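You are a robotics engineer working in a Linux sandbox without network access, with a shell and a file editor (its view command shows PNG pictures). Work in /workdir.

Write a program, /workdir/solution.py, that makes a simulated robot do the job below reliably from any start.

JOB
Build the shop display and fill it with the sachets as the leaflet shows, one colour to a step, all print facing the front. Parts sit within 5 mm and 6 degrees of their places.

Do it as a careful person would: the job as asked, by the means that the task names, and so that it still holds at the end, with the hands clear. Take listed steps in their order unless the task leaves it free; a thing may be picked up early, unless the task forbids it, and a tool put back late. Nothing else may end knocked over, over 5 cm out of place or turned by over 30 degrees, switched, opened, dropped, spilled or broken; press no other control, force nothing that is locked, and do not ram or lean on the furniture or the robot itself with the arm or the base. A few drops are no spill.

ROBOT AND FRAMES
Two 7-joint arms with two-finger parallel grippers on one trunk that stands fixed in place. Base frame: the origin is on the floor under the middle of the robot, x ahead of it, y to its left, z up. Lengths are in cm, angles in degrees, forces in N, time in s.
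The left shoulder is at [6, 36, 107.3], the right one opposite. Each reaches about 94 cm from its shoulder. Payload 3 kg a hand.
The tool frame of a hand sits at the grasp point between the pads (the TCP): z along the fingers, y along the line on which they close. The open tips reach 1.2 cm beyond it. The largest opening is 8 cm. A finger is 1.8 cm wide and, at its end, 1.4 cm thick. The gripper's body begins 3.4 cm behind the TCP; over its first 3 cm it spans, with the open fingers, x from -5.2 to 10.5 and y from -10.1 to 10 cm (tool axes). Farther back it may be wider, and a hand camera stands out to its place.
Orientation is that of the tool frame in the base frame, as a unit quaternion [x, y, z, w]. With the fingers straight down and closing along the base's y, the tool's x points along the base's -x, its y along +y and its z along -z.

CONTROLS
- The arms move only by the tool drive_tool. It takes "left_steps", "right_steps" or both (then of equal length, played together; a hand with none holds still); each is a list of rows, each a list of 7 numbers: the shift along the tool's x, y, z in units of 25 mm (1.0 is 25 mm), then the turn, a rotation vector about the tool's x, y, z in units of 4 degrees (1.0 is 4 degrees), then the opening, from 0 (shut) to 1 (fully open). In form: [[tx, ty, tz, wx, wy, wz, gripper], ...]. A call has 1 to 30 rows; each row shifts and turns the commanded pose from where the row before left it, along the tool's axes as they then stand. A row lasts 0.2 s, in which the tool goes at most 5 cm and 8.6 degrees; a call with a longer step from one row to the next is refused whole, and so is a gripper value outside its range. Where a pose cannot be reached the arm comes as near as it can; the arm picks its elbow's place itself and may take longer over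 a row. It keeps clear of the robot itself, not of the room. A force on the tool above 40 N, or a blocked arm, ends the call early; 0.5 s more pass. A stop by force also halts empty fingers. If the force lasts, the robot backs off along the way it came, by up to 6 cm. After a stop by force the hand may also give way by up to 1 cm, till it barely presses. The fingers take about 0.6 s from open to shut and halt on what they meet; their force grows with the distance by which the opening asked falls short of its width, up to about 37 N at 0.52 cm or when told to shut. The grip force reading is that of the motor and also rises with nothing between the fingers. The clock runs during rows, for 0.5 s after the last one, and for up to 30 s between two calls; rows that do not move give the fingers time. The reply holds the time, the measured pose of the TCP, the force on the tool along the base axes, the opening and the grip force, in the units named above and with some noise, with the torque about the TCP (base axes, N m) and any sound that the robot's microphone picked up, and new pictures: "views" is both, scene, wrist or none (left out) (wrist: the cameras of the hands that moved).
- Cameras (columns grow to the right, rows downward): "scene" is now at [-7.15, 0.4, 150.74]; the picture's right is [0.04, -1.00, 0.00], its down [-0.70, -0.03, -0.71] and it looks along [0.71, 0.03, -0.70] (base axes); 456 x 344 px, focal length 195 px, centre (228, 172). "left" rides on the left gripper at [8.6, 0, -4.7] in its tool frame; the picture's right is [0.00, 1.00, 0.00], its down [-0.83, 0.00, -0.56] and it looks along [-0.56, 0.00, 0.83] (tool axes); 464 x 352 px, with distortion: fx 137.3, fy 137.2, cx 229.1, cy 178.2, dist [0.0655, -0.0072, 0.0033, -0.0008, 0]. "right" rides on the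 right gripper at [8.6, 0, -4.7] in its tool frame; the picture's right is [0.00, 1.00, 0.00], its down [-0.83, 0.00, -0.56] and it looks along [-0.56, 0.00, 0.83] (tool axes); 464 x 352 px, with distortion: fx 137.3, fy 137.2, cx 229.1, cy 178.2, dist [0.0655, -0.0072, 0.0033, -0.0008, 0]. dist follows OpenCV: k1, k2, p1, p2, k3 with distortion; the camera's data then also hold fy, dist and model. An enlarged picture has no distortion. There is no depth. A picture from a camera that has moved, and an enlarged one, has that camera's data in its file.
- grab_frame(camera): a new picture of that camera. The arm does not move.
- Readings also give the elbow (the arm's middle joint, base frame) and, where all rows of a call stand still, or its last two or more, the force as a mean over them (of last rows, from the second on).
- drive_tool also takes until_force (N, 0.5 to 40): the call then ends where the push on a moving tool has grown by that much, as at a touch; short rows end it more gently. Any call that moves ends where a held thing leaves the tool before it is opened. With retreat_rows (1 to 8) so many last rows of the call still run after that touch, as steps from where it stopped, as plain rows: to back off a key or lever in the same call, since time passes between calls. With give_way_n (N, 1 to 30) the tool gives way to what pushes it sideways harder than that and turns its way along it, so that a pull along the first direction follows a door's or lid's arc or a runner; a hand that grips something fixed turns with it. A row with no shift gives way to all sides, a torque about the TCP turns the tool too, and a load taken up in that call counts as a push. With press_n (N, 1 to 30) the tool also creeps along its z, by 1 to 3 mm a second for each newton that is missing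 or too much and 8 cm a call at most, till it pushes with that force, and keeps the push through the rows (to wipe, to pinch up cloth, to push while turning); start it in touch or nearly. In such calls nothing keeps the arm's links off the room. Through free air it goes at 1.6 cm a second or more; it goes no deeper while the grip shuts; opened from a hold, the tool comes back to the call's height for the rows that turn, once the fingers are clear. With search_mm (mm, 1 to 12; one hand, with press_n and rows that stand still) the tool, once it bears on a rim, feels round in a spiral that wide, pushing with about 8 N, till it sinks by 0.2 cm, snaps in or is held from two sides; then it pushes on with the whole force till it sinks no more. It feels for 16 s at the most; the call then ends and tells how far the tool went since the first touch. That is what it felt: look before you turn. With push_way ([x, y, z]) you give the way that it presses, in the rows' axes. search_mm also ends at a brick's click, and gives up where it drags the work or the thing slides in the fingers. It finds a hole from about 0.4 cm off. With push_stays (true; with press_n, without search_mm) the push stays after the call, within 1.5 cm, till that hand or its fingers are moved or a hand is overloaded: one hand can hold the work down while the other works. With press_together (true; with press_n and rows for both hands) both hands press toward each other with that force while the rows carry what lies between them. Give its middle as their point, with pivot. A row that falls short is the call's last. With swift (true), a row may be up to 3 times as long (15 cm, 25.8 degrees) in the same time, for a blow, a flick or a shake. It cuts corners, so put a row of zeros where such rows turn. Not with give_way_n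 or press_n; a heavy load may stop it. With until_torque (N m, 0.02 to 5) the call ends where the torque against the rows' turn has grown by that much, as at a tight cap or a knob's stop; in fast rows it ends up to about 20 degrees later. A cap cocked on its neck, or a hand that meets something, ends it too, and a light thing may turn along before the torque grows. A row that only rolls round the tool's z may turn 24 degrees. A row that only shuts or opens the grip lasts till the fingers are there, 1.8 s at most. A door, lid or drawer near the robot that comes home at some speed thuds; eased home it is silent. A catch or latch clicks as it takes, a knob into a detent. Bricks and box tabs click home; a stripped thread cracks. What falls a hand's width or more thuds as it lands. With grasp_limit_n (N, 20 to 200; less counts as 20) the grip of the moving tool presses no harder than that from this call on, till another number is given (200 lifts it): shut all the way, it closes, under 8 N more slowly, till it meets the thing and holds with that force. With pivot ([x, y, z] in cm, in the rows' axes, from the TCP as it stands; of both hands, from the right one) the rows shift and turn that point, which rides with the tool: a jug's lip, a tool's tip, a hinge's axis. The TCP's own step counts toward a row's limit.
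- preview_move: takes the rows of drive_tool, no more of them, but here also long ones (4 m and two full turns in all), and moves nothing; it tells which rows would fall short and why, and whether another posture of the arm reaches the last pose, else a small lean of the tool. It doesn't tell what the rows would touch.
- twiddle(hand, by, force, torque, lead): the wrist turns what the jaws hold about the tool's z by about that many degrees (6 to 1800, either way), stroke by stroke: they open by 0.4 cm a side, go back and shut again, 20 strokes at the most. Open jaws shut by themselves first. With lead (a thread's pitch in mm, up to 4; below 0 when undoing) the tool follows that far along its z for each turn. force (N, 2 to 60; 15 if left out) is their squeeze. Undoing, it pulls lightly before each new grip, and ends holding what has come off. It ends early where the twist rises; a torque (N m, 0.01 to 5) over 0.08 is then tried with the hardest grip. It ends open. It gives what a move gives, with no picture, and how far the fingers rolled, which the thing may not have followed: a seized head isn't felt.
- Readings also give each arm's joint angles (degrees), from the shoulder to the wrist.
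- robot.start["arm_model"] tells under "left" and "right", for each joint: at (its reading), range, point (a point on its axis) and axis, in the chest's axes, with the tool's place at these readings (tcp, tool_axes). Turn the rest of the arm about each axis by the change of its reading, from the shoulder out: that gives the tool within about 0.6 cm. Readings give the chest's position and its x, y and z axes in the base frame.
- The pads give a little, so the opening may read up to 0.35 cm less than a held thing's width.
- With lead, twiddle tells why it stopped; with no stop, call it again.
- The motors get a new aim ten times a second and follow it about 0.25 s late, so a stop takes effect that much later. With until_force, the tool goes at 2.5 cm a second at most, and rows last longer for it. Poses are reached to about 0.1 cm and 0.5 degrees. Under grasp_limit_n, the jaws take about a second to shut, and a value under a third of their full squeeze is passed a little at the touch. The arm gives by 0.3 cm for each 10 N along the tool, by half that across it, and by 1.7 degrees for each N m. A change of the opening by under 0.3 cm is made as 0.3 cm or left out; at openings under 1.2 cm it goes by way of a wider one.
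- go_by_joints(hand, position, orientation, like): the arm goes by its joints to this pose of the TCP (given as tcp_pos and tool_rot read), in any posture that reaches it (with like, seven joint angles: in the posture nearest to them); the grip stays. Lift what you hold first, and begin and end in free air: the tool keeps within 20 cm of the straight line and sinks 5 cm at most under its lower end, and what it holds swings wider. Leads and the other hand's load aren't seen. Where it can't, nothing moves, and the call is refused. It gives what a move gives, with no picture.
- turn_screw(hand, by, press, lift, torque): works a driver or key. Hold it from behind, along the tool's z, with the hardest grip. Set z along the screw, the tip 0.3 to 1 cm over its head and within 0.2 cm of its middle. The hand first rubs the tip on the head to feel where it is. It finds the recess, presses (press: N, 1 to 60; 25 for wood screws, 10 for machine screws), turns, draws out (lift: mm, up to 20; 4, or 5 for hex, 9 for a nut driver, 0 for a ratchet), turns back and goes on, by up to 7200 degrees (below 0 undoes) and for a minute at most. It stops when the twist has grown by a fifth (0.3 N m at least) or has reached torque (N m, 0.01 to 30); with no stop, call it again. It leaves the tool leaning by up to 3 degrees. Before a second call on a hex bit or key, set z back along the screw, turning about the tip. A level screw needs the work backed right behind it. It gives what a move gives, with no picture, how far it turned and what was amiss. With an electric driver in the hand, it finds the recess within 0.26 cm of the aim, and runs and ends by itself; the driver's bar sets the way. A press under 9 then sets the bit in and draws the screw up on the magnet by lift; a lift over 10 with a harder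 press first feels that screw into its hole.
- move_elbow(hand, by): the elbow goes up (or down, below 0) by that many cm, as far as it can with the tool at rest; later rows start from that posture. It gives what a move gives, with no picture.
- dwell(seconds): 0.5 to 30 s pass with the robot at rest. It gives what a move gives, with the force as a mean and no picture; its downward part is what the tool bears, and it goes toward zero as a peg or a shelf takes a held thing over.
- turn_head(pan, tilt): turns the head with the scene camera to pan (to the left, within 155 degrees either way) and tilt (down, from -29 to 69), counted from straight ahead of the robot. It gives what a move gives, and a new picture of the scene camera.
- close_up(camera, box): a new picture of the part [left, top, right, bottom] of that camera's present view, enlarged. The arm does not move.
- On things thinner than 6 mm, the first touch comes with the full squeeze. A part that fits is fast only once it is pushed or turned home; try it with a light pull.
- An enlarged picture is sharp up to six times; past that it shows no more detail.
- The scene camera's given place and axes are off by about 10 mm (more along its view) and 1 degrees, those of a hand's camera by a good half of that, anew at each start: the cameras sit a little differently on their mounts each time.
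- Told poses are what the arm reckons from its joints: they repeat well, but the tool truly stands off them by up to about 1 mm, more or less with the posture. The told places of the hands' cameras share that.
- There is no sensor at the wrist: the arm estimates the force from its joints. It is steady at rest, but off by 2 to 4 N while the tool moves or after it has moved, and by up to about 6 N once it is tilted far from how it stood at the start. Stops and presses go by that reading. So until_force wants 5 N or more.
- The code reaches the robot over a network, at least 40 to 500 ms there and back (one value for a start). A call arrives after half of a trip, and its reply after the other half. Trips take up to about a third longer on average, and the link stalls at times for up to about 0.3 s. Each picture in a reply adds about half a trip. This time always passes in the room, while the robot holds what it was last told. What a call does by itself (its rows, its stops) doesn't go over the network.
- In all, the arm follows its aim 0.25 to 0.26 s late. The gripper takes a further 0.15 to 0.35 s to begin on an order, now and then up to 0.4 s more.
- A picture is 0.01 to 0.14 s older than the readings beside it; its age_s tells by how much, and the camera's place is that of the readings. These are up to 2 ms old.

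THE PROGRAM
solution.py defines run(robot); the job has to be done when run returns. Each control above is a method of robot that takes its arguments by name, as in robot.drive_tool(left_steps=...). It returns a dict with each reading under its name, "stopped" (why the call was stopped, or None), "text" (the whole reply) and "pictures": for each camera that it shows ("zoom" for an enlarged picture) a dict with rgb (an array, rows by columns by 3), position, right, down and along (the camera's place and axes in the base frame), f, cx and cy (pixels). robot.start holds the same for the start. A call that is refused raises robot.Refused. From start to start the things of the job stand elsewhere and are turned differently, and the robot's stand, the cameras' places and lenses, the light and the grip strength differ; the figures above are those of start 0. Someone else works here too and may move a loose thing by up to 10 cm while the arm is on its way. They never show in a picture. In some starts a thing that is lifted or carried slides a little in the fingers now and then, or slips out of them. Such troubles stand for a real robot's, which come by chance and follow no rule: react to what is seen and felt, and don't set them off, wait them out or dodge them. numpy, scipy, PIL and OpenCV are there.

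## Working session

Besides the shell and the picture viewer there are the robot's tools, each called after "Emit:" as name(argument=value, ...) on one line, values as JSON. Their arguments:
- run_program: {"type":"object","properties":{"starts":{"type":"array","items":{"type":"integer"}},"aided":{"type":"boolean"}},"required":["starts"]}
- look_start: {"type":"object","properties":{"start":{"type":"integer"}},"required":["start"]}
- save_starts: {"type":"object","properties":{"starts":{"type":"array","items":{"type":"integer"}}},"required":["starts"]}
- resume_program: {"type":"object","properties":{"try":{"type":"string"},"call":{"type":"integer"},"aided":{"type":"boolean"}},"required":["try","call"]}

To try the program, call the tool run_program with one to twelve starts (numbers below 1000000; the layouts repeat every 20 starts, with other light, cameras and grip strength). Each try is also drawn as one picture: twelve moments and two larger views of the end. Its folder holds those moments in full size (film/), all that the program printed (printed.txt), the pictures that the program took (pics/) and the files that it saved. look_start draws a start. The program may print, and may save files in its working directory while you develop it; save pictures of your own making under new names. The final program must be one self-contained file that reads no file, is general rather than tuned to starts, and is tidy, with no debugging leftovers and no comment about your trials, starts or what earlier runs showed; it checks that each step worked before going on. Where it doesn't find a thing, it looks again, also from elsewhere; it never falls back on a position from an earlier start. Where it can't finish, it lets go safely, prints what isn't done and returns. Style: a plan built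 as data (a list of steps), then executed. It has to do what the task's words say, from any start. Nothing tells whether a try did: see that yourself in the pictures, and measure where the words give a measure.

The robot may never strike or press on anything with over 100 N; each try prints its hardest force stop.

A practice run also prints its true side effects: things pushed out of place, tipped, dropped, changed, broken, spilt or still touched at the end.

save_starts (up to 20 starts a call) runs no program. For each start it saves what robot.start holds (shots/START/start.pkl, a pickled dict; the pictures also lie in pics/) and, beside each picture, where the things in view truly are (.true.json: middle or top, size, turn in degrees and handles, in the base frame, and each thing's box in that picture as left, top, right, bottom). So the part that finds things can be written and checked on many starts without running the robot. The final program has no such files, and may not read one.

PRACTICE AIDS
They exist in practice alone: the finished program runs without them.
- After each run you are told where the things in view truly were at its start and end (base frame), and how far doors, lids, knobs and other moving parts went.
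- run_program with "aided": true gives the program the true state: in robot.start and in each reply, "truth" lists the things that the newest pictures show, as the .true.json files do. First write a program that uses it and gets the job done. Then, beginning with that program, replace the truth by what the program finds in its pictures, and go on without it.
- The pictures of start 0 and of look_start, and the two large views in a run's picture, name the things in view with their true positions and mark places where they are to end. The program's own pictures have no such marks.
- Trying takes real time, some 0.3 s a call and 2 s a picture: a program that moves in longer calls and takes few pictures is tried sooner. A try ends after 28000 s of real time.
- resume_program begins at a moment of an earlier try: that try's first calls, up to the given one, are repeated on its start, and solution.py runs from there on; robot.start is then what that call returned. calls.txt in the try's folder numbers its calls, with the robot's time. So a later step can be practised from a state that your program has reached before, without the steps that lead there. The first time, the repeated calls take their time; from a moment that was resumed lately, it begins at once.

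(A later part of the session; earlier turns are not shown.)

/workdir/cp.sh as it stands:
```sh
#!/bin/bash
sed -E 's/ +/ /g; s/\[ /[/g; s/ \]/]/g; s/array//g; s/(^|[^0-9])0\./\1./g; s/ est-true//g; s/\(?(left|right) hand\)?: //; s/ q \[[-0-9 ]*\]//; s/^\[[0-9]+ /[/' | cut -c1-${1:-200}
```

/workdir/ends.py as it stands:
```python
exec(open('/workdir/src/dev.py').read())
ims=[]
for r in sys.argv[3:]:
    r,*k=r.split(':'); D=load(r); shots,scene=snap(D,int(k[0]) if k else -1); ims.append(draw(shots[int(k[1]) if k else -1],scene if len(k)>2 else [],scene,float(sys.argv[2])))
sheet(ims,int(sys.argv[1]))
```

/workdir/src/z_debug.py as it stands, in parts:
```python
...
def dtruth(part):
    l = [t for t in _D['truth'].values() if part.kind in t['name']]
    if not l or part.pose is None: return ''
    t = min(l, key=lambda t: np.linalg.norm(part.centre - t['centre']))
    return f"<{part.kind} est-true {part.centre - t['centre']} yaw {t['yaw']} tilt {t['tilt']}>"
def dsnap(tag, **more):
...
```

Emit:
run_program(starts=[0,2,5,6,7,10,11,16], aided=true)

```text
start 0: the program ran to its end; ended at 492 s after 268 calls; force stops 0; side effects: display side1 is still touched; picture: runs/024_start0/film.png
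truly, at the start (base frame, cm): display base middle [73.6, 2.7, 73.0], turned -90.0 degrees; stepped side middle [71.7, -35.2, 79.0], turned -91.0 degrees; stepped side middle [71.6, -39.6, 79.0], turned -91.0 degrees; pocket rail middle [78.0, 40.7, 74.0], turned 0.0 degrees; pocket rail middle [78.0, 35.7, 74.0], turned 0.0 degrees; pocket rail middle [77.9, 30.7, 74.0], turned 0.0 degrees; pocket rail middle [77.9, 25.7, 74.0], turned 0.0 degrees; pocket rail middle [77.9, 20.7, 74.0], turned 0.0 degrees; moringa sachet middle [73.9, -26.4, 77.8], turned -91.0 degrees; moringa sachet middle [66.8, -16.8, 77.8], turned -91.0 degrees; roselle sachet middle [77.5, -26.4, 77.8], turned -91.0 degrees; roselle sachet middle [70.4, -16.9, 77.8], turned -91.0 degrees; lemongrass sachet middle [63.2, -16.8, 77.8], turned -91.0 degrees; lemongrass sachet middle [70.3, -26.3, 77.8], turned -91.0 degrees; blue pea sachet middle [66.7, -26.2, 77.8], turned -91.0 degrees; blue pea sachet middle [77.6, -17.0, 77.8], turned -91.0 degrees
truly, at the end (base frame, cm): display base middle [60.0, 2.7, 73.0], turned -90.0 degrees; stepped side middle [61.6, 12.5, 79.0], turned -90.0 degrees; stepped side middle [55.9, 2.1, 94.1], turned -83.0 degrees; pocket rail middle [78.0, 40.7, 74.0], turned 0.0 degrees; pocket rail middle [78.0, 35.7, 74.0], turned 0.0 degrees; pocket rail middle [77.9, 30.7, 74.0], turned 0.0 degrees; pocket rail middle [77.9, 25.7, 74.0], turned 0.0 degrees; pocket rail middle [77.9, 20.7, 74.0], turned 0.0 degrees; moringa sachet middle [73.8, -26.4, 77.8], turned -91.0 degrees; moringa sachet middle [66.6, -16.8, 77.8], turned -91.0 degrees; roselle sachet middle [77.4, -26.4, 77.8], turned -91.0 degrees; roselle sachet middle [70.3, -16.9, 77.8], turned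 -91.0 degrees; lemongrass sachet middle [63.0, -16.8, 77.8], turned -91.0 degrees; lemongrass sachet middle [70.2, -26.3, 77.8], turned -91.0 degrees; blue pea sachet middle [66.6, -26.2, 77.8], turned -91.0 degrees; blue pea sachet middle [77.6, -17.0, 77.8], turned -91.0 degrees
FAILED set in the right side

start 2: the program ran to its end; ended at 501 s after 244 calls; force stops 0; side effects: display side0 is still touched; picture: runs/024_start2/film.png
truly, at the start (base frame, cm): display base middle [66.7, -1.7, 73.0], turned -95.0 degrees; stepped side middle [61.3, -40.3, 79.0], turned -90.0 degrees; stepped side middle [61.3, -44.7, 79.0], turned -90.0 degrees; pocket rail middle [66.7, 38.4, 74.0], turned -164.0 degrees; pocket rail middle [67.9, 31.3, 74.0], turned 3.0 degrees; pocket rail middle [68.2, 26.3, 74.0], turned 3.0 degrees; pocket rail middle [68.5, 21.3, 74.0], turned 3.0 degrees; pocket rail middle [68.8, 16.3, 74.0], turned 3.0 degrees; moringa sachet middle [63.3, -31.4, 77.8], turned -90.0 degrees; moringa sachet middle [56.1, -22.0, 77.8], turned -90.0 degrees; roselle sachet middle [66.9, -31.4, 77.8], turned -90.0 degrees; roselle sachet middle [59.7, -22.0, 77.8], turned -90.0 degrees; lemongrass sachet middle [52.5, -22.0, 77.8], turned -90.0 degrees; lemongrass sachet middle [59.7, -31.4, 77.8], turned -90.0 degrees; blue pea sachet middle [56.1, -31.4, 77.8], turned -90.0 degrees; blue pea sachet middle [66.9, -22.0, 77.8], turned -90.0 degrees
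truly, at the end (base frame, cm): display base middle [57.1, -2.0, 73.0], turned -95.0 degrees; stepped side middle [53.7, 0.2, 93.3], turned -99.0 degrees; stepped side middle [61.3, -44.7, 79.0], turned -90.0 degrees; pocket rail middle [66.7, 38.4, 74.0], turned -164.0 degrees; pocket rail middle [67.9, 31.3, 74.0], turned 3.0 degrees; pocket rail middle [68.2, 26.3, 74.0], turned 3.0 degrees; pocket rail middle [68.5, 21.3, 74.0], turned 3.0 degrees; pocket rail middle [68.8, 16.3, 74.0], turned 3.0 degrees; moringa sachet middle [63.3, -31.4, 77.8], turned -90.0 degrees; moringa sachet middle [56.1, -22.0, 77.8], turned -90.0 degrees; roselle sachet middle [66.9, -31.4, 77.8], turned -90.0 degrees; roselle sachet middle [59.7, -22.0, 77.8], turned -90.0 degrees; lemongrass sachet middle [52.5, -22.0, 77.8], turned -90.0 degrees; lemongrass sachet middle [59.7, -31.4, 77.8], turned -90.0 degrees; blue pea sachet middle [56.1, -31.4, 77.8], turned -90.0 degrees; blue pea sachet middle [66.9, -22.0, 77.8], turned -90.0 degrees
FAILED set in the left side

start 5: the program ran to its end; ended at 1241 s after 650 calls; force stops 0; side effects: none; picture: runs/024_start5/film.png
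truly, at the start (base frame, cm): display base middle [65.3, 7.8, 73.0], turned -91.0 degrees; stepped side middle [61.9, -31.1, 79.0], turned -87.0 degrees; stepped side middle [62.1, -35.5, 79.0], turned -87.0 degrees; pocket rail middle [68.9, 46.0, 74.0], turned -3.0 degrees; pocket rail middle [68.7, 41.0, 74.0], turned -3.0 degrees; pocket rail middle [68.4, 36.0, 74.0], turned -3.0 degrees; pocket rail middle [68.2, 31.0, 74.0], turned -3.0 degrees; pocket rail middle [68.0, 24.4, 74.0], turned 175.0 degrees; moringa sachet middle [63.4, -22.1, 77.8], turned -87.0 degrees; moringa sachet middle [55.7, -13.2, 77.8], turned -87.0 degrees; roselle sachet middle [67.0, -21.9, 77.8], turned -87.0 degrees; roselle sachet middle [59.3, -13.0, 77.8], turned -87.0 degrees; lemongrass sachet middle [52.1, -13.4, 77.8], turned -87.0 degrees; lemongrass sachet middle [59.8, -22.3, 77.8], turned -87.0 degrees; blue pea sachet middle [56.2, -22.6, 77.8], turned -87.0 degrees; blue pea sachet middle [66.4, -12.6, 77.8], turned -87.0 degrees
truly, at the end (base frame, cm): display base middle [56.8, 7.6, 73.0], turned -91.0 degrees; stepped side middle [58.5, 17.4, 79.0], turned -91.0 degrees; stepped side middle [58.1, -2.2, 79.0], turned -91.0 degrees; pocket rail middle [62.9, 7.6, 82.4], turned -91.0 degrees; pocket rail middle [60.0, 7.5, 80.8], turned -91.0 degrees; pocket rail middle [56.9, 7.5, 79.2], turned -91.0 degrees; pocket rail middle [54.0, 7.6, 77.6], turned -91.0 degrees; pocket rail middle [51.0, 7.7, 76.0], turned 89.0 degrees; moringa sachet middle [50.8, 3.1, 80.4], turned -91.0 degrees; moringa sachet middle [51.5, 12.4, 80.4], turned -91.0 degrees; roselle sachet middle [53.9, 3.0, 82.0], turned -91.0 degrees; roselle sachet middle [54.5, 12.3, 82.0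], turned -91.0 degrees; lemongrass sachet middle [57.5, 12.3, 83.6], turned -91.0 degrees; lemongrass sachet middle [56.7, 3.0, 83.6], turned -91.0 degrees; blue pea sachet middle [59.7, 2.7, 85.2], turned -91.0 degrees; blue pea sachet middle [60.5, 12.2, 85.2], turned -91.0 degrees
FAILED set in the steeping tag

start 6: the program ran to its end; ended at 1443 s after 782 calls; force stops 1, the hardest at 40 N; side effects: none; picture: runs/024_start6/film.png
truly, at the start (base frame, cm): display base middle [75.5, 12.1, 73.0], turned -89.0 degrees; stepped side middle [70.3, -25.3, 79.0], turned -90.0 degrees; stepped side middle [70.3, -29.7, 79.0], turned -90.0 degrees; pocket rail middle [79.5, 51.1, 74.0], turned -7.0 degrees; pocket rail middle [78.8, 46.1, 74.0], turned -7.0 degrees; pocket rail middle [78.2, 41.2, 74.0], turned -7.0 degrees; pocket rail middle [77.6, 36.2, 74.0], turned -7.0 degrees; pocket rail middle [76.9, 31.3, 74.0], turned -7.0 degrees; moringa sachet middle [72.3, -16.4, 77.8], turned -90.0 degrees; moringa sachet middle [65.1, -7.0, 77.8], turned -90.0 degrees; roselle sachet middle [75.9, -16.4, 77.8], turned -90.0 degrees; roselle sachet middle [68.7, -7.0, 77.8], turned -90.0 degrees; lemongrass sachet middle [61.5, -7.0, 77.8], turned -90.0 degrees; lemongrass sachet middle [68.7, -16.4, 77.8], turned -90.0 degrees; blue pea sachet middle [65.1, -16.4, 77.8], turned -90.0 degrees; blue pea sachet middle [75.9, -7.0, 77.8], turned -90.0 degrees
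truly, at the end (base frame, cm): display base middle [53.7, 11.8, 73.0], turned -89.0 degrees; stepped side middle [55.0, 21.9, 79.0], turned -89.0 degrees; stepped side middle [55.5, 2.0, 79.0], turned -89.0 degrees; pocket rail middle [59.9, 11.7, 82.4], turned -89.0 degrees; pocket rail middle [56.9, 11.7, 80.8], turned -89.0 degrees; pocket rail middle [53.9, 11.7, 79.2], turned -89.0 degrees; pocket rail middle [50.9, 11.6, 77.6], turned -89.0 degrees; pocket rail middle [47.9, 11.6, 76.0], turned -89.0 degrees; moringa sachet middle [48.0, 6.8, 80.5], turned -89.0 degrees; moringa sachet middle [48.2, 16.2, 80.5], turned -89.0 degrees; roselle sachet middle [51.3, 6.8, 82.1], turned -89.0 degrees; roselle sachet middle [51.1, 16.2, 82.1], turned -89.0 degrees; lemongrass sachet middle [53.8, 16.3, 83.7], turned -89.0 degrees; lemongrass sachet middle [53.8, 6.9, 83.6], turned -89.0 degrees; blue pea sachet middle [57.4, 6.9, 85.2], turned -89.0 degrees; blue pea sachet middle [57.2, 16.5, 85.2], turned -89.0 degrees
FAILED set in the steeping tag

start 7: the program ran to its end; ended at 2464 s after 1145 calls; force stops 0; side effects: none; picture: runs/024_start7/film.png
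truly, at the start (base frame, cm): display base middle [81.6, -6.9, 73.0], turned -92.0 degrees; stepped side middle [75.1, -45.1, 79.0], turned -93.0 degrees; stepped side middle [74.9, -49.5, 79.0], turned -93.0 degrees; pocket rail middle [80.3, 30.4, 74.0], turned 1.0 degrees; pocket rail middle [80.3, 25.4, 74.0], turned 1.0 degrees; pocket rail middle [80.4, 20.4, 74.0], turned 1.0 degrees; pocket rail middle [80.5, 15.4, 74.0], turned 1.0 degrees; pocket rail middle [80.5, 10.4, 74.0], turned 1.0 degrees; moringa sachet middle [77.5, -36.3, 77.8], turned -93.0 degrees; moringa sachet middle [70.8, -26.6, 77.8], turned -93.0 degrees; roselle sachet middle [81.1, -36.5, 77.8], turned -93.0 degrees; roselle sachet middle [74.4, -26.8, 77.8], turned -93.0 degrees; lemongrass sachet middle [67.2, -26.4, 77.8], turned -93.0 degrees; lemongrass sachet middle [73.9, -36.2, 77.8], turned -93.0 degrees; blue pea sachet middle [70.3, -36.0, 77.8], turned -93.0 degrees; blue pea sachet middle [81.6, -27.1, 77.8], turned -93.0 degrees
truly, at the end (base frame, cm): display base middle [65.8, -7.5, 73.0], turned -93.0 degrees; stepped side middle [67.8, 2.5, 79.0], turned -93.0 degrees; stepped side middle [66.9, -17.6, 79.0], turned -93.0 degrees; pocket rail middle [72.0, -7.7, 82.4], turned 87.0 degrees; pocket rail middle [69.0, -7.8, 80.8], turned 87.0 degrees; pocket rail middle [66.0, -7.5, 79.2], turned 87.0 degrees; pocket rail middle [63.0, -7.4, 77.6], turned 87.0 degrees; pocket rail middle [60.0, -7.3, 76.0], turned 87.0 degrees; moringa sachet middle [54.4, -30.2, 72.2], turned -5.0 degrees; moringa sachet middle [60.5, -2.5, 80.5], turned -93.0 degrees; roselle sachet middle [83.0, -36.8, 77.8], turned -95.0 degrees; roselle sachet middle [77.6, -27.0, 77.8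], turned -95.0 degrees; lemongrass sachet middle [66.6, -2.8, 83.7], turned -93.0 degrees; lemongrass sachet middle [65.4, -12.1, 83.6], turned -93.0 degrees; blue pea sachet middle [68.9, -12.4, 85.3], turned -93.0 degrees; blue pea sachet middle [69.6, -3.1, 85.3], turned -93.0 degrees
FAILED set in the right green sachet
FAILED set in the left red sachet
FAILED set in the right red sachet
FAILED set in the left orange sachet
FAILED set in the right orange sachet
FAILED set in the steeping tag

start 10: the program ran to its end; ended at 474 s after 270 calls; force stops 0; side effects: display side1 is still touched; picture: runs/024_start10/film.png
truly, at the start (base frame, cm): display base middle [63.6, -1.6, 73.0], turned -85.0 degrees; stepped side middle [61.3, -40.3, 79.0], turned -90.0 degrees; stepped side middle [61.3, -44.7, 79.0], turned -90.0 degrees; pocket rail middle [68.3, 36.0, 74.0], turned 0.0 degrees; pocket rail middle [68.3, 31.0, 74.0], turned 0.0 degrees; pocket rail middle [68.3, 26.0, 74.0], turned 0.0 degrees; pocket rail middle [68.3, 21.0, 74.0], turned 0.0 degrees; pocket rail middle [65.9, 15.0, 74.0], turned -6.0 degrees; moringa sachet middle [63.3, -31.4, 77.8], turned -90.0 degrees; moringa sachet middle [56.1, -22.0, 77.8], turned -90.0 degrees; roselle sachet middle [66.9, -31.4, 77.8], turned -90.0 degrees; roselle sachet middle [59.7, -22.0, 77.8], turned -90.0 degrees; lemongrass sachet middle [52.5, -22.0, 77.8], turned -90.0 degrees; lemongrass sachet middle [59.7, -31.4, 77.8], turned -90.0 degrees; blue pea sachet middle [56.1, -31.4, 77.8], turned -90.0 degrees; blue pea sachet middle [66.9, -22.0, 77.8], turned -90.0 degrees
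truly, at the end (base frame, cm): display base middle [53.8, -2.5, 73.0], turned -84.0 degrees; stepped side middle [54.3, 7.4, 79.0], turned -84.0 degrees; stepped side middle [53.9, 0.4, 93.3], turned 131.0 degrees; pocket rail middle [68.3, 36.0, 74.0], turned 0.0 degrees; pocket rail middle [68.3, 31.0, 74.0], turned 0.0 degrees; pocket rail middle [68.3, 26.0, 74.0], turned 0.0 degrees; pocket rail middle [68.3, 21.0, 74.0], turned 0.0 degrees; pocket rail middle [65.9, 15.0, 74.0], turned -6.0 degrees; moringa sachet middle [63.3, -31.4, 77.8], turned -90.0 degrees; moringa sachet middle [56.1, -22.0, 77.8], turned -90.0 degrees; roselle sachet middle [66.9, -31.4, 77.8], turned -90.0 degrees; roselle sachet middle [59.7, -22.0, 77.8], turned -90.0 degrees; lemongrass sachet middle [52.5, -22.0, 77.8], turned -90.0 degrees; lemongrass sachet middle [59.7, -31.4, 77.8], turned -90.0 degrees; blue pea sachet middle [56.1, -31.4, 77.8], turned -90.0 degrees; blue pea sachet middle [66.9, -22.0, 77.8], turned -90.0 degrees
FAILED set in the right side

start 11: the program ran to its end; ended at 477 s after 250 calls; force stops 0; side effects: display side1 is still touched; picture: runs/024_start11/film.png
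truly, at the start (base frame, cm): display base middle [71.9, 8.0, 73.0], turned -91.0 degrees; stepped side middle [66.3, -30.3, 79.0], turned -90.0 degrees; stepped side middle [66.3, -34.7, 79.0], turned -90.0 degrees; pocket rail middle [70.5, 44.9, 74.0], turned 174.0 degrees; pocket rail middle [73.0, 40.3, 74.0], turned -3.0 degrees; pocket rail middle [72.7, 35.3, 74.0], turned -3.0 degrees; pocket rail middle [72.5, 30.4, 74.0], turned -3.0 degrees; pocket rail middle [72.2, 25.4, 74.0], turned -3.0 degrees; moringa sachet middle [68.3, -21.4, 77.8], turned -90.0 degrees; moringa sachet middle [61.1, -12.0, 77.8], turned -90.0 degrees; roselle sachet middle [71.9, -21.4, 77.8], turned -90.0 degrees; roselle sachet middle [64.7, -12.0, 77.8], turned -90.0 degrees; lemongrass sachet middle [57.5, -12.0, 77.8], turned -90.0 degrees; lemongrass sachet middle [64.7, -21.4, 77.8], turned -90.0 degrees; blue pea sachet middle [61.1, -21.4, 77.8], turned -90.0 degrees; blue pea sachet middle [71.9, -12.0, 77.8], turned -90.0 degrees
truly, at the end (base frame, cm): display base middle [57.2, 7.5, 73.0], turned -91.0 degrees; stepped side middle [58.9, 17.3, 79.0], turned -91.0 degrees; stepped side middle [58.5, -2.2, 81.7], turned -91.0 degrees; pocket rail middle [70.5, 44.9, 74.0], turned 174.0 degrees; pocket rail middle [73.0, 40.3, 74.0], turned -3.0 degrees; pocket rail middle [72.7, 35.3, 74.0], turned -3.0 degrees; pocket rail middle [72.5, 30.4, 74.0], turned -3.0 degrees; pocket rail middle [72.2, 25.4, 74.0], turned -3.0 degrees; moringa sachet middle [68.1, -21.4, 77.8], turned -90.0 degrees; moringa sachet middle [61.0, -12.0, 77.8], turned -90.0 degrees; roselle sachet middle [71.7, -21.4, 77.8], turned -90.0 degrees; roselle sachet middle [64.7, -12.0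, 77.8], turned -90.0 degrees; lemongrass sachet middle [57.5, -12.0, 77.8], turned -90.0 degrees; lemongrass sachet middle [64.5, -21.5, 77.8], turned -90.0 degrees; blue pea sachet middle [60.9, -21.5, 77.8], turned -90.0 degrees; blue pea sachet middle [71.7, -12.1, 77.8], turned -90.0 degrees
FAILED set in the right side

start 16: the program ran to its end; ended at 1643 s after 920 calls; force stops 0; side effects: none; picture: runs/024_start16/film.png
truly, at the start (base frame, cm): display base middle [80.3, -1.5, 73.0], turned -92.0 degrees; stepped side middle [76.3, -40.3, 79.0], turned -90.0 degrees; stepped side middle [76.3, -44.7, 79.0], turned -90.0 degrees; pocket rail middle [81.7, 36.4, 74.0], turned 0.0 degrees; pocket rail middle [81.7, 31.4, 74.0], turned 0.0 degrees; pocket rail middle [81.6, 26.4, 74.0], turned 0.0 degrees; pocket rail middle [81.6, 21.4, 74.0], turned 0.0 degrees; pocket rail middle [81.6, 16.4, 74.0], turned 0.0 degrees; moringa sachet middle [78.3, -31.4, 77.8], turned -90.0 degrees; moringa sachet middle [71.1, -22.0, 77.8], turned -90.0 degrees; roselle sachet middle [81.9, -31.4, 77.8], turned -90.0 degrees; roselle sachet middle [74.7, -22.0, 77.8], turned -90.0 degrees; lemongrass sachet middle [67.5, -22.0, 77.8], turned -90.0 degrees; lemongrass sachet middle [74.7, -31.4, 77.8], turned -90.0 degrees; blue pea sachet middle [71.1, -31.4, 77.8], turned -90.0 degrees; blue pea sachet middle [81.9, -22.0, 77.8], turned -90.0 degrees
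truly, at the end (base frame, cm): display base middle [63.6, -1.8, 73.0], turned -92.0 degrees; stepped side middle [65.5, 8.0, 79.0], turned -92.0 degrees; stepped side middle [64.8, -11.7, 79.0], turned -92.0 degrees; pocket rail middle [69.8, -2.0, 82.4], turned 88.0 degrees; pocket rail middle [66.8, -2.0, 80.8], turned 88.0 degrees; pocket rail middle [63.8, -1.9, 79.2], turned 88.0 degrees; pocket rail middle [60.8, -1.8, 77.6], turned 88.0 degrees; pocket rail middle [57.8, -1.7, 76.0], turned 88.0 degrees; moringa sachet middle [57.3, -6.3, 80.4], turned -92.0 degrees; moringa sachet middle [57.7, 3.0, 80.4], turned -92.0 degrees; roselle sachet middle [60.7, -6.5, 82.0], turned -92.0 degrees; roselle sachet middle [61.0, 2.9, 82.0], turned -92.0 degrees; lemongrass sachet middle [63.6, 2.8, 83.6], turned -92.0 degrees; lemongrass sachet middle [63.7, -6.6, 83.6], turned -92.0 degrees; blue pea sachet middle [66.3, -6.7, 85.2], turned -92.0 degrees; blue pea sachet middle [66.6, 2.7, 85.2], turned -92.0 degrees
FAILED set in the price tag
```

```bash
cd /workdir; for s in 0 2 10 11; do echo "== $s"; grep -h -E "DROP|TROUBLE|\] (search|grip|inspect|handover|inhand)" runs/024_start$s/log.txt | sed -E 's/ c[0-9]+//; s/ +/ /g; s/est-true//; s/yaw.*//' | awk '/DROP/{p=1} p' | cut -c1-150 | head -12; done
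```

```text
== 0
[188 s22] DROP side 16 22 [ 62.86 -11.61 91.12]
[189 s22] TROUBLE the side was let go
[218 s23] search side 602.46 0.82 [ 63.23 -11.49 74.47 -90.33 -3.32 2.26] <side  [-0.06 0.1 0.13] 
[218 s24] grip side right 5.34 (1, 0, 0.5, 0.15, 0.45) [ -5.37 -1.05 2.7 0. 127.28 127.28] 0.77 6.2
[269 s25] inspect side [53.45] 0.69 [ -5.49 -1.08 2.7 0.26 127.16 127.16] <side  [-0. 0.08 0.08] 
[278 s26] inspect side [121.71] 0.54 [ -5.59 -1.06 2.7 1.53 126.58 126.58] <side  [ 0.01 0.15 -0.07] 
[287 s27] handover side True [ 0.22 0. 6.93 -0. -160. -0. ] [ 52.05 -2.73 92.6 -27.82 158.34 47.25] 34.97 56.24
[317 s28] TROUBLE the left hand did not get hold of the side
[326 s29] inspect side [53.04] 0.7 [ -5.48 -1.08 2.7 0.77 126.93 126.93] <side  [-0.03 0.15 0.03] 
[335 s30] inspect side [123.23] 0.56 [ -5.64 -1.01 2.7 2.39 126.18 126.18] <side  [ 0.01 0.11 -0.03] 
[345 s31] handover side True [ 0.22 0. 6.93 -0. -160. -0. ] [ 52.04 -2.74 92.6 -27.82 158.34 47.25] 34.97 56.51
[375 s32] TROUBLE the left hand did not get hold of the side
== 2
[166 s18] DROP side 18 28 [59.78 -6.61 91.21]
[168 s18] TROUBLE the side was let go
[204 s19] search side 561.21 0.89 [ 59.91 -6.7 74.26 -89.45 1.41 -1.62] <side  [-0.07 0. 0.03] 
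[204 s20] grip side right 5.4 (1, 0, 0.5, 0.04, 0.51) [ -2.37 -1.05 3.5 0. 127.28 127.28] 0.56 7.8
[259 s21] inspect side [62.53] 0.71 [ -2.44 -0.99 3.5 1.09 126.78 126.78] <side  [ 0.09 -0.03 0.03] 
[269 s22] inspect side [181.09] 0.8 [ -2.29 -0.94 3.5 0.08 127.24 127.24] <side  [-0.05 0.06 0.11] 
[276 s23] handover side True [ 3.22 0. 8.53 -0. -160. -0. ] [ 52.34 -2.94 92.34 -27.82 158.34 47.25] 34.97 55.8
[312 s24] TROUBLE the left hand did not get hold of the side
[323 s25] inspect side [65.77] 0.73 [ -2.47 -1.01 3.5 1.36 126.66 126.66] <side  [0.02 0.05 0.05] 
[333 s26] inspect side [190.43] 0.85 [ -2.32 -0.98 3.5 0.37 127.11 127.11] <side  [-0.09 0.11 0.15] 
[341 s27] handover side True [ 3.22 0. 8.53 -0. -160. -0. ] [ 52.33 -2.96 92.36 -27.82 158.34 47.25] 34.97 55.88
[375 s28] TROUBLE the left hand did not get hold of the side
== 10
[167 s22] DROP side 8 22 [ 60.66 -41.55 91.17]
[168 s22] TROUBLE the side was let go
[191 s23] search side 684.22 0.84 [ 64.74 -44.66 74.62 98.21 -1.12 -1.3 ] <side  [-0.13 0.1 0.2 ] 
[191 s24] grip side right 4.03 (1, 0, 0.5, 0.5, 0.23) [ -2.37 1.05 3.5 -0. 127.28 -127.28] 8.21 8.0
[243 s25] inspect side [73.92] 0.72 [ -2.54 1.22 3.5 -0.2 127.19 -127.19] <side  [-0.06 0.08 -0.15] 
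[251 s26] inspect side [174.33] 0.79 [ -2.46 1.1 3.5 -1.65 -126.53 126.53] <side  [-0.11 0.02 0.08] 
[258 s27] handover side True [ 3.22 0. 8.53 -0. -160. -0. ] [ 54.26 -2.73 91.32 -130.35 37.18 64.68] 58.58 59.75
[290 s28] TROUBLE the left hand did not get hold of the side
[303 s29] inspect side [60.76] 0.62 [ -2.58 1.22 3.5 -1.61 -126.55 126.55] <side  [ 0.13 0.04 -0.03] 
[314 s30] inspect side [170.81] 0.75 [ -2.5 1.24 3.5 -1.92 -126.4 126.4 ] <side  [-0.15 0.13 0.03] 
[320 s31] handover side True [ 3.22 0. 8.53 -0. -160. -0. ] [ 54.31 -2.77 91.33 -130.35 37.18 64.68] 58.58 59.7
[354 s32] TROUBLE the left hand did not get hold of the side
== 11
[182 s22] DROP side 10 22 [ 62.81 -20.77 91.17]
[183 s22] TROUBLE the side was let go
[212 s23] search side 685.27 0.85 [ 62.93 -22.17 83.46 -89.6 0.86 -0.87] <side  [-0.05 0.03 0.1 ] 
[212 s24] grip side left 3.92 (0, 42, 0.9, 0.38, 0.63) [ 3.13 0. 9.65 0. 180. 0. ] 47.6 3.01
[268 s25] TROUBLE the side was not caught by the fingers
[296 s26] search side 722.26 0.84 [ 63.65 -25.01 83.46 -90.25 -3.91 3.33] <side  [-0.06 0.06 0.02] 
[296 s27] grip side left 4.07 (0, 30, 1.35, 0.16, 0.69) [ 7.5 0. 12.7 0. 180. 0. ] 60.32 2.97
[357 s28] inspect side [174.25] 0.87 [ 7.3 0. 12.91 -0. 178.69 -0. ] <side  [ 0.04 0.02 -0.03] 
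[366 s29] TROUBLE the right hand met something on its way
[378 s30] TROUBLE the side slipped out of the fingers
[405 s31] search side 127.74 0.62 [ 57.1 12.99 74.15 0.53 -1.61 169.46] <side  [-0.18 0.06 0.15] 
[405 s32] grip side left 0.13 (0, 0, 2.0, 0.67, 0.78) [ 0.13 0. 6.95 0. 180. 0. ] 1.14 2.2
```

```bash
cd /workdir && cat lg.sh; for s in 0 2 10; do echo "== $s"; grep -m1 -B9 "did not get hold" runs/024_start$s/log.txt | grep " mv" | head -5 | sed -E 's/ c[0-9]+//; s/ +/ /g' | cut -c1-190; done; echo; grep -A60 "s28\] inspect" runs/024_start11/log.txt | grep -E "STOP|entry|inhand|TROUBLE|seat" | sed -E 's/ c[0-9]+//; s/ +/ /g' | cut -c1-260; OMP_NUM_THREADS=1 python3 ends.py 2 1 024_start2:23:0:1 024_start2:23:1:1
```

```text
#!/bin/bash
# lg.sh RUN PATTERN before after [width] [nth] : lines round the nth match, compacted
n=$(grep -E '^\[' runs/$1/log.txt | grep -nE "$2" | sed -n "${6:-1}p" | cut -d: -f1)
grep -E '^\[' runs/$1/log.txt | sed -n "$((n-$3>0?n-$3:1)),$((n+$4))p" | ./cp.sh ${5:-200}
== 0
[300 s27] mv l [55.69 18.55 99.37] err [-0.06 -0.04 -0.09] 0.2 F [-1. 2.8 -1.2] w 2.56 q [-18 4 24 133 68 59 -45]
[303 s27] mv l [55.69 8.55 99.37] err [-0.01 -0.02 -0.05] 0.2 F [-1.3 1.5 -1.8] w 2.56 q [-17 8 36 130 74 48 -41]
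[305 s28] mv l [55.56 6.79 98.26] err [-0.02 -0.01 -0.05] 0.4 F [-1.7 1.3 0. ] w 2.56 q [-15 10 37 129 74 45 -42]
[307 s28] mv l [55.74 2.65 95.46] err [0.21 2.16 1.35] 0.6 F [-0.2 2. -0.9] w 2.56 q [-13 14 38 127 76 41 -43] STOP row 8 (left hand): touch
[308 s28] mv l [55.95 4.81 96.81] err [0.02 0.01 0. ] 0.0 F [ 0. 1.8 -0.9] w 4.58 q [-13 14 38 127 76 41 -43]
== 2
[292 s23] mv l [55.34 18.68 99.66] err [ 0.07 0.05 -0.01] 0.2 F [ 1.9 -1.1 -0.5] w 2.65 q [-14 3 19 134 69 60 -46]
[294 s23] mv l [55.34 8.68 99.66] err [ 0.07 -0.02 0.07] 0.2 F [ 1.9 -0.1 -2.7] w 2.65 q [-13 6 32 131 75 49 -42]
[297 s24] mv l [55.52 7.17 98.36] err [ 0.1 -0.01 0.02] 0.3 F [ 0.9 0. -1.9] w 2.65 q [-12 9 33 130 76 46 -43]
[300 s24] mv l [55.71 3.03 95.57] err [0.1 1.14 0.72] 0.3 F [ 1.5 0.4 -3.3] w 2.65 q [ -9 14 34 127 78 41 -45] STOP row 10 (left hand): touch
[302 s24] mv l [55.81 4.17 96.29] err [-0.08 -0.02 0.04] 0.1 F [ 2.2 -0.1 -3.5] w 4.63 q [ -9 14 34 127 78 41 -45]
== 10
[270 s27] mv l [ 56.5 18.11 100.06] err [0.13 0.03 0. ] 0.3 F [ 1.8 -0.6 1.6] w 2.59 q [ -19 19 24 113 46 82 -168]
[271 s27] mv l [ 56.5 18.11 100.06] err [0.13 0.06 0.01] 0.3 F [ 1.7 -0.6 1.5] w 2.59 q [ -19 19 24 113 46 82 -168]
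[273 s27] mv l [ 56.5 8.11 100.06] err [ 0.14 -0.01 0.02] 0.3 F [ 1.6 -0.6 -0.9] w 2.59 q [ -12 21 28 111 50 74 -163]
[275 s28] mv l [55.61 6.7 99.14] err [ 0.12 -0.02 0. ] 0.5 F [ 0.9 -1.5 1.4] w 2.59 q [ -12 21 29 113 51 71 -164]
[278 s28] mv l [53.63 2.83 96.65] err [0.6 0.8 0.45] 0.4 F [ 2.7 -0.4 1.2] w 2.59 q [ -9 23 30 115 53 66 -165] STOP row 11 (left hand): touch

[366 s29] mv r [ 49.69 -7.99 105.38] err [-3.79 1.36 -0.01] 0.3 F [-0.2 0. -1.7] w 7.96 q [-13 -20 46 141 42 43 -66] STOP row 5 (left hand): the held thing left the tool
[366 s29] TROUBLE the right hand met something on its way
[378 s30] TROUBLE the side slipped out of the fingers
[475 s35] inhand [-0.17 -0. -0.11 0. 0.58 -0. ] [-6, -3] [0.34, 0.47] <side est-true [-0.17 -0.05 -0.12] yaw -91.0 tilt 0> <base est-true [-0.12 -0.05 0. ] yaw -91.0 tilt 0>
[475 s36] TROUBLE the side does not hang in the hand as it should
```

View /workdir/pics/m.png

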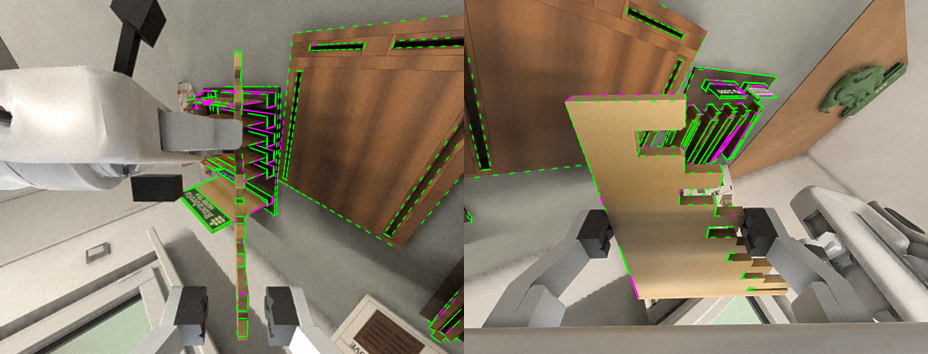

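```bash
cd /workdir && for s in 5 6 16 7; do echo "== $s"; grep -h -E "DROP|TROUBLE|FAILED|\] (search|grip|inspect|handover)" runs/024_start$s/log.txt | grep -v "let go" | sed -E 's/^\[[0-9]+ c[0-9]+ //; s/ +/ /g; s/est-true//; s/yaw.*//; s/([0-9]\.[0-9])[0-9]/\1/g; s/TROUBLE/T/' | cut -c1-100 | awk '/search/{n++; if(n>2) next} !/search/{n=0} {print}' | awk '/FAILED|DROP/{m=0} {m++; if(m<8) print}' | head -42; done; tail -3 runs/024_start5/calls.txt
```

```text
== 5
s25] grip rail left 0.4 (0, 0, 2.0, 0.8, 0.5) [ 0. -4.5 2.0 127.2 127.2 0. ] 0.0 3.8
s29] grip rail left 0.2 (0, 0, 1.3, 0.5, 0.3) [ 0. 0. 2.7 127.2 127.2 0. ] 0.0 3.8
s33] grip rail left 0.2 (0, 0, 1.3, 0.5, 0.3) [ 0. 0. 2.7 127.2 127.2 0. ] 0.0 3.8
s37] grip rail left 0.2 (0, 0, 1.3, 0.5, 0.3) [ 0. 0. 2.7 127.2 127.2 0. ] 0.0 3.8
s41] grip rail left 0.2 (0, 0, 1.3, 0.8, 0.3) [ 0. 0. 2.7 127.2 127.2 0. ] 0.0 3.8
s42] DROP rail 23 23 [63.0 7.5 85.4]
s43] search rail 465.2 0.9 [ 63.0 7.5 80.9 -3.0 0.1 178.6] <rail  [-0.0 -0. -0.0] 
s46] DROP green sachet 5 17 [ 55.1 -10.7 88.5 ]
s47] search green sachet 208.6 0.9 [ 55.8 -12.9 72.7 0.5 -6.0 3.0] <sachet  [-0.1 0.1 0.1] 
s95] DROP header 4 17 [ 75.0 -17.9 94.7]
s96] search header 577.5 0.9 [ 74.9 -17.8 72.6 0.0 -0.0 3.0] 
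s107] DROP white tag 6 25 [42.5 42.3 77.9]
s108] search white tag 123.4 1.0 [44.8 42.2 71.9 -0.2 -0.5 -2.8] 
s109] grip white tag left 0.6 (0, 0, 2.0, 0.5, 0.9) [ -0.0 0. 3.4 0. 160. 0. ] 20.5 8.0
s110] T the white tag slipped out of the fingers
s111] search white tag 187.3 1.0 [44.2 40.4 72.2 -2.0 91.3 2.4] 
s112] T no hand gets hold of the white tag as it lies
s113] T no hand gets hold of the white tag as it lies
s115] FAILED set in the steeping tag
== 6
s20] DROP side 18 28 [59.4 7.5 91.2]
s21] search side 559.2 0.8 [ 60.0 6.5 74.4 -90.3 -1.7 2.2] <side  [-0.0 -0.0 0.1] 
s22] grip side left 5.0 (1, 0, 0.5, 0.2, 0.4) [ -5.3 -1.0 2.7 0. 127.2 127.2] 0.4 6.2
s23] inspect side [127.8] 0.8 [ -5.5 -1.2 2.7 0.6 126.9 126.9] <side  [ 0.1 -0.1 -0.0] 
s24] inspect side [268.2] 0.8 [ -5.4 -1.2 2.7 0.1 -127.2 -127.2] <side  [ 0.0 0.0 -0.0] 
s25] handover side True [ 3.1 0. 8.5 0. 180. 0. ] [ 53.4 2.9 89.6 114.6 40.2 -86.7] 76.6 84.2
s33] grip rail left 0.2 (0, 0, 1.3, 0.5, 0.6) [ 0. 0. 2.7 127.2 127.2 0. ] 0.0 3.8
s50] DROP rail 24 25 [59.9 11.8 86.8]
s51] search rail 454.6 0.8 [ 59.9 11.3 80.9 2.6 -0.0 -178.1] <rail  [ 0.0 -0.0 -0.0] 
s54] DROP green sachet 4 21 [65.1 -7.1 90.4]
s55] search green sachet 229.5 0.9 [65.3 -6.8 72.8 0.4 -2.5 -0.7] <sachet  [-0.0 -0.0 0.2] 
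s102] T the orange sachet does not go into its slot
s103] inspect orange sachet [64.1 45.5 49.2 48.1 ] 0.9 [ -0. -0.5 9.6 -120.5 120.5 13.4] <sachet  [ 
s104] inspect orange sachet [121.5 102.8 98.3 102.3 ] 1.0 [ -0. -0.4 9.8 -120.5 120.5 13.3] <sachet 
s113] DROP header 5 19 [ 79.5 -14.3 97.2]
s114] search header 562.3 0.9 [ 79.6 -14.0 72.7 -0.2 -4.5 -1.8] 
s127] DROP white tag 4 31 [56.6 48.6 77.8 ]
s128] search white tag 194.1 1.0 [58.1 50.0 72.2 8.1 78.5 -8.8] 
s129] T no hand gets hold of the white tag as it lies
s130] T no hand gets hold of the white tag as it lies
s131] T no hand gets hold of the white tag as it lies
s132] T no hand gets hold of the white tag as it lies
s133] FAILED set in the steeping tag
== 16
s22] DROP side 2 22 [ 76.3 -44.7 86.7]
s23] search side 590.5 0.8 [ 76.1 -44.6 72.6 -0.1 -0.1 -0.4] <side  [-0.0 0.0 0.0] 
s28] grip rail left 0.5 (0, 0, 1.3, 0.5, 0.9) [ 0. 0. 2.7 127.2 127.2 0. ] 0.0 3.8
s32] grip rail left 0.4 (0, 0, 1.3, 0.5, 0.9) [ 0. 0. 2.7 127.2 127.2 0. ] 0.0 3.8
s36] grip rail left 0.4 (0, 0, 1.3, 0.5, 0.9) [ 0. 0. 2.7 127.2 127.2 0. ] 0.0 3.8
s37] DROP rail 2 22 [81.6 26.4 81.1]
s38] search rail 507.4 0.9 [81.8 26.3 72.5 0.9 -1. 89.8] <rail  [ 0.0 -0.0 -0.0] 
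s39] grip rail left 0.4 (0, 0, 1.3, 0.5, 0.9) [ 0. 0. 2.7 127.2 127.2 0. ] 1.2 3.8
s44] grip rail left 0.4 (0, 0, 1.3, 0.5, 0.8) [ 0. 0. 2.7 127.2 127.2 0. ] 0.0 3.8
s48] grip rail left 0.3 (0, 0, 1.3, 0.8, 0.8) [ 0. 0. 2.7 127.2 127.2 0. ] 0.0 3.8
s49] handover rail False [ 0. 8.6 1.4 69.2 69.2 -69.2] [ 57.5 1.2 93.8 32.4 -137.6 53.4] 50.1 54.2
s50] handover rail True [ 0. 0. 2.7 127.2 127.2 0. ] [ 49.8 -0.9 94.8 -41.4 101.1 -20.4] 71.6 40.9
s103] DROP header 13 18 [ 75.9 -11.1 97.1]
s104] search header -57.0 0.2 [ 65.6 -23.2 72.7 122.8 -2.5 131.1] 
s105] search header -57.2 0.2 [ 65.6 -23.2 73.0 -125.3 3.0 -128.6] 
s108] grip header left 2.6 (1, 0, 2.0, 0.8, 0.5) [ 0. -9.9 9.8 -69.2 -69.2 -69.2] 13.4 2.0
s109] inspect header [ 89.2 -12.8 20.8 47.2] 0.8 [ -0. -10.0 10.0 -68.9 -68.9 -69.4] 
s110] inspect header [134.8 6.4 6.4 59.0] 0.7 [ -0. -10.0 9.7 -69.0 -69.0 -69.4] 
s111] handover header True [ 0. 0. 17.2 127.2 -127.2 0. ] [ 49.4 1.9 109.8 -157.8 54.6 -26.3] 20.9 7
s119] DROP black tag 11 18 [49.7 13.3 77.9]
s120] search black tag 207.5 0.9 [49.8 15.6 71.8 0.5 -1.0 -1.2] 
s121] grip black tag left 0.4 (0, 0, 2.0, 0.5, 0.6) [ -0.0 0. 3.4 0. 160. 0. ] 21.0 8.0
s122] inspect black tag [39.7 23.4 19.7 19.7] 0.8 [ 0.0 -0. 3.3 -0. 159.5 -0. ] 
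s123] inspect black tag [52.3 44.4 27.7 27.7] 0.4 [ -0.2 0. 5.1 -0. 148.5 -0. ] 
s124] T the black tag slipped out of the fingers
s125] search black tag 160.1 0.9 [43.1 -0.7 72.3 -3.2 93.5 4.8] 
s129] FAILED set in the price tag
s131] T the white tag slipped out of the fingers
s132] search white tag 181.8 1.0 [66.4 31.8 72.6 0.4 -1.0 0.0] 
== 7
s22] DROP side 15 22 [ 68.5 -24.3 91.1]
s23] search side 581.6 0.8 [ 67.2 -22.4 74.9 -91.9 -2.0 2.4] <side  [ 0.0 -0.0 0.1] 
s24] grip side right 4.5 (1, 0, 0.5, 0.6, 0.3) [ -8.3 -1.0 1.9 0. 127.2 127.2] 1.9 5.4
s25] inspect side [48.3] 0.7 [ -8.3 -1.1 1.9 1.3 126.6 126.6] <side  [ 0.0 -0.0 -0.1] 
s26] inspect side [175.3] 0.7 [ -8.7 -1.0 1.9 0.4 -127.0 -127.0] <side  [-0.1 0.1 0.1] 
s27] handover side True [ 3.0 0. 8.5 177.2 0. 31.2] [ 50.1 -5.5 93.3 34.0 -144.2 -53.2] 45.2 44.9
s31] grip rail left 1.4 (0, 0, 2.0, 0.3, 0.9) [ 0. 4.4 2.0 -116.4 -116.4 -20.5] 20.0 3.0
s39] DROP rail 19 20 [63.0 -7.2 83.2]
s40] search rail 406.5 0.8 [ 63.0 -7.2 76.2 -1.4 -0.2 177.1] <rail  [0.0 0.0 0.0] 
s42] grip rail left 0.4 (0, 0, 1.3, 0.5, 0.8) [ 0. 0. 2.7 127.2 127.2 0. ] 0.0 3.8
s43] T the rail slipped out of the fingers
s44] search rail 502.1 0.9 [80.4 20.4 72.4 0.2 -0.6 90.6] <rail  [-0.0 0.0 -0.1] 
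s45] grip rail left 0.4 (0, 0, 1.3, 0.5, 0.9) [ 0. 0. 2.7 127.2 127.2 0. ] 0.6 3.8
s49] grip rail left 0.3 (0, 0, 1.3, 0.5, 0.8) [ 0. 0. 2.7 127.2 127.2 0. ] 0.0 3.8
s68] DROP green sachet 13 20 [ 65.4 -19.6 90. ]
s69] search green sachet 216.9 1.0 [ 60.6 -24.4 72.2 50.8 -78.8 51. ] <sachet  [0.0 0.0 0.0] 
s70] T no hand gets hold of the green sachet as it lies
s71] T no hand gets hold of the green sachet as it lies
s72] T no hand gets hold of the green sachet as it lies
s73] T no hand gets hold of the green sachet as it lies
s74] FAILED set in the right green sachet
s78] T the red sachet was not caught by the fingers
s81] T the red sachet was not caught by the fingers
s84] T the red sachet was not caught by the fingers
s87] T the red sachet was not caught by the fingers
s90] T the red sachet was not caught by the fingers
s91] FAILED set in the left red sachet
s94] T the red sachet was not caught by the fingers
s97] T the red sachet was not caught by the fingers
s100] T the red sachet was not caught by the fingers
s103] T the red sachet was not caught by the fingers
s106] T the red sachet was not caught by the fingers
s107] FAILED set in the right red sachet
s130] T the orange sachet was not caught by the fingers
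s133] T the orange sachet was not caught by the fingers
s136] T the orange sachet was not caught by the fingers
s139] T the orange sachet was not caught by the fingers
s142] T the orange sachet was not caught by the fingers
s143] FAILED set in the left orange sachet
s146] T the orange sachet was not caught by the fingers
s149] T the orange sachet was not caught by the fingers
s152] T the orange sachet was not caught by the fingers
648 1220.9 s drive_tool
649 1240.4 s close_up
650 1241.0 s close_up
```

```bash
cd /workdir; ./lg.sh 024_start7 "red sachet was not caught" 14 0 150 1 | grep -vE "preview|follow|watch"; grep -h "sachet grip" runs/024_start7/log.txt | awk '{print $3,$6,$7,$8,$9}' | uniq | tr '\n' ';' | cut -c1-900; echo; grep -h "STOP" runs/024_start6/log.txt | grep -v touch | ./cp.sh 260;  OMP_NUM_THREADS=1 python3 ends.py 2 1.2 024_start7:76:-1:1 024_start7:92:-1:1
```

```text
[c532 s76] mv l [51.55 10.83 98.37] err [-.01 .04 .06] .3 F [-1.7 -1.5 -.9] w 8.0
[c534 s76] mv r [74.26 -26.78 87.11] err [. .03 .04] .2 F [.7 1.4 .9] w 2.33
[c535 s76] look red sachet True .51 4.77 <sachet [.14 .02 .] yaw -93.0 tilt 6>
[c535 s77] sachet grip -.07 2.0 2.3 2.0
[c536 s77] mv r [74.95 -26.86 87.12] err [-.01 . -.03] .2 F [. 1.1 -.6] w 2.33
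[c537 s77] mv r [74.57 -26.8 82.59] err [.4 -.03 1.62] .4 F [.6 .7 -.1] w 2.33 STOP row 8 touch
[c538 s77] mv r [74.97 -26.83 84.21] err [. . .01] .2 F [.7 1.2 -.1] w 2.33
[c539 s77] mv r [74.95 -26.86 87.12] err [-.08 -.03 -.02] .2 F [.4 1.8 -.1] w 2.33
[c540 s77] mv r [74.95 -26.86 92.12] err [-.06 -.01 -.04] .2 F [.1 2.2 -.1] w 2.33
[c542 s77] mv r [68.31 -36.04 99.63] err [.04 -.03 .07] .5 F [-.3 -.6 1.2] w 7.94
[c543 s78] TROUBLE the red sachet was not caught by the fingers
s62] 0.11 2.0 1.9 2.0;s64] 0.11 2.0 1.9 2.0;s67] 0.45 2.0 1.9 2.0;s68] 0.45 2.0 1.9 2.0;s76] 0.43 2.0 2.3 2.0;s77] -0.07 2.0 2.3 2.0;s79] -0.46 2.0 2.3 2.0;s80] -0.46 2.0 2.3 2.0;s82] -0.49 2.0 2.3 2.0;s83] -0.47 2.0 2.3 2.0;s85] -0.43 2.0 2.3 2.0;s86] -0.46 2.0 2.3 2.0;s88] -0.43 2.0 2.3 2.0;s89] -0.46 2.0 2.3 2.0;s92] -0.46 2.0 2.3 2.0;s93] -0.47 2.0 2.3 2.0;s95] -0.41 2.0 2.3 2.0;s96] -0.46 2.0 2.3 2.0;s98] -0.4 2.0 2.3 2.0;s99] -0.45 2.0 2.3 2.0;s101] -0.46 2.0 2.3 2.0;s102] -0.45 2.0 2.3 2.0;s104] -0.46 2.0 2.3 2.0;s105] -0.46 2.0 2.3 2.0;s109] 0.45 2.0 1.9 2.0;s111] 0.45 2.0 1.9 2.0;s114] 0.45 2.0 1.9 2.0;s115] 0.45 2.0 1.9 2.0;s119] 0.24 22.0 1.9 6.5;s120] 0.33 19.0 1.9 6.5;s123] 0.45 2.0 1.9 2.0;s124] 0.45 2.0 1.9 2.0;s128] -0.23 2.0 2.3 2.0;s129] -0.27 2.0 2.3 2.0;s131] -0.2 2.0 2.3 2.0;s132] -0.26 2.0 2.3 2.0;s134] -0.21 2.0 2.3 2.0;s135] -0.24 2.0 2.3 2.0;s137] -0.21 2.0 2.3 2

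[c69 s15] mv l [49.13 11.68 75.33] err [16.4 .15 -.1] .4 F [.2 1.1 -.1] w 8.01 STOP row 8 the force on the tool passed its limit at 40 N (the readings are from after the stop) EXTRA {'stops so far': '1, the hardest at 40 N'}
```

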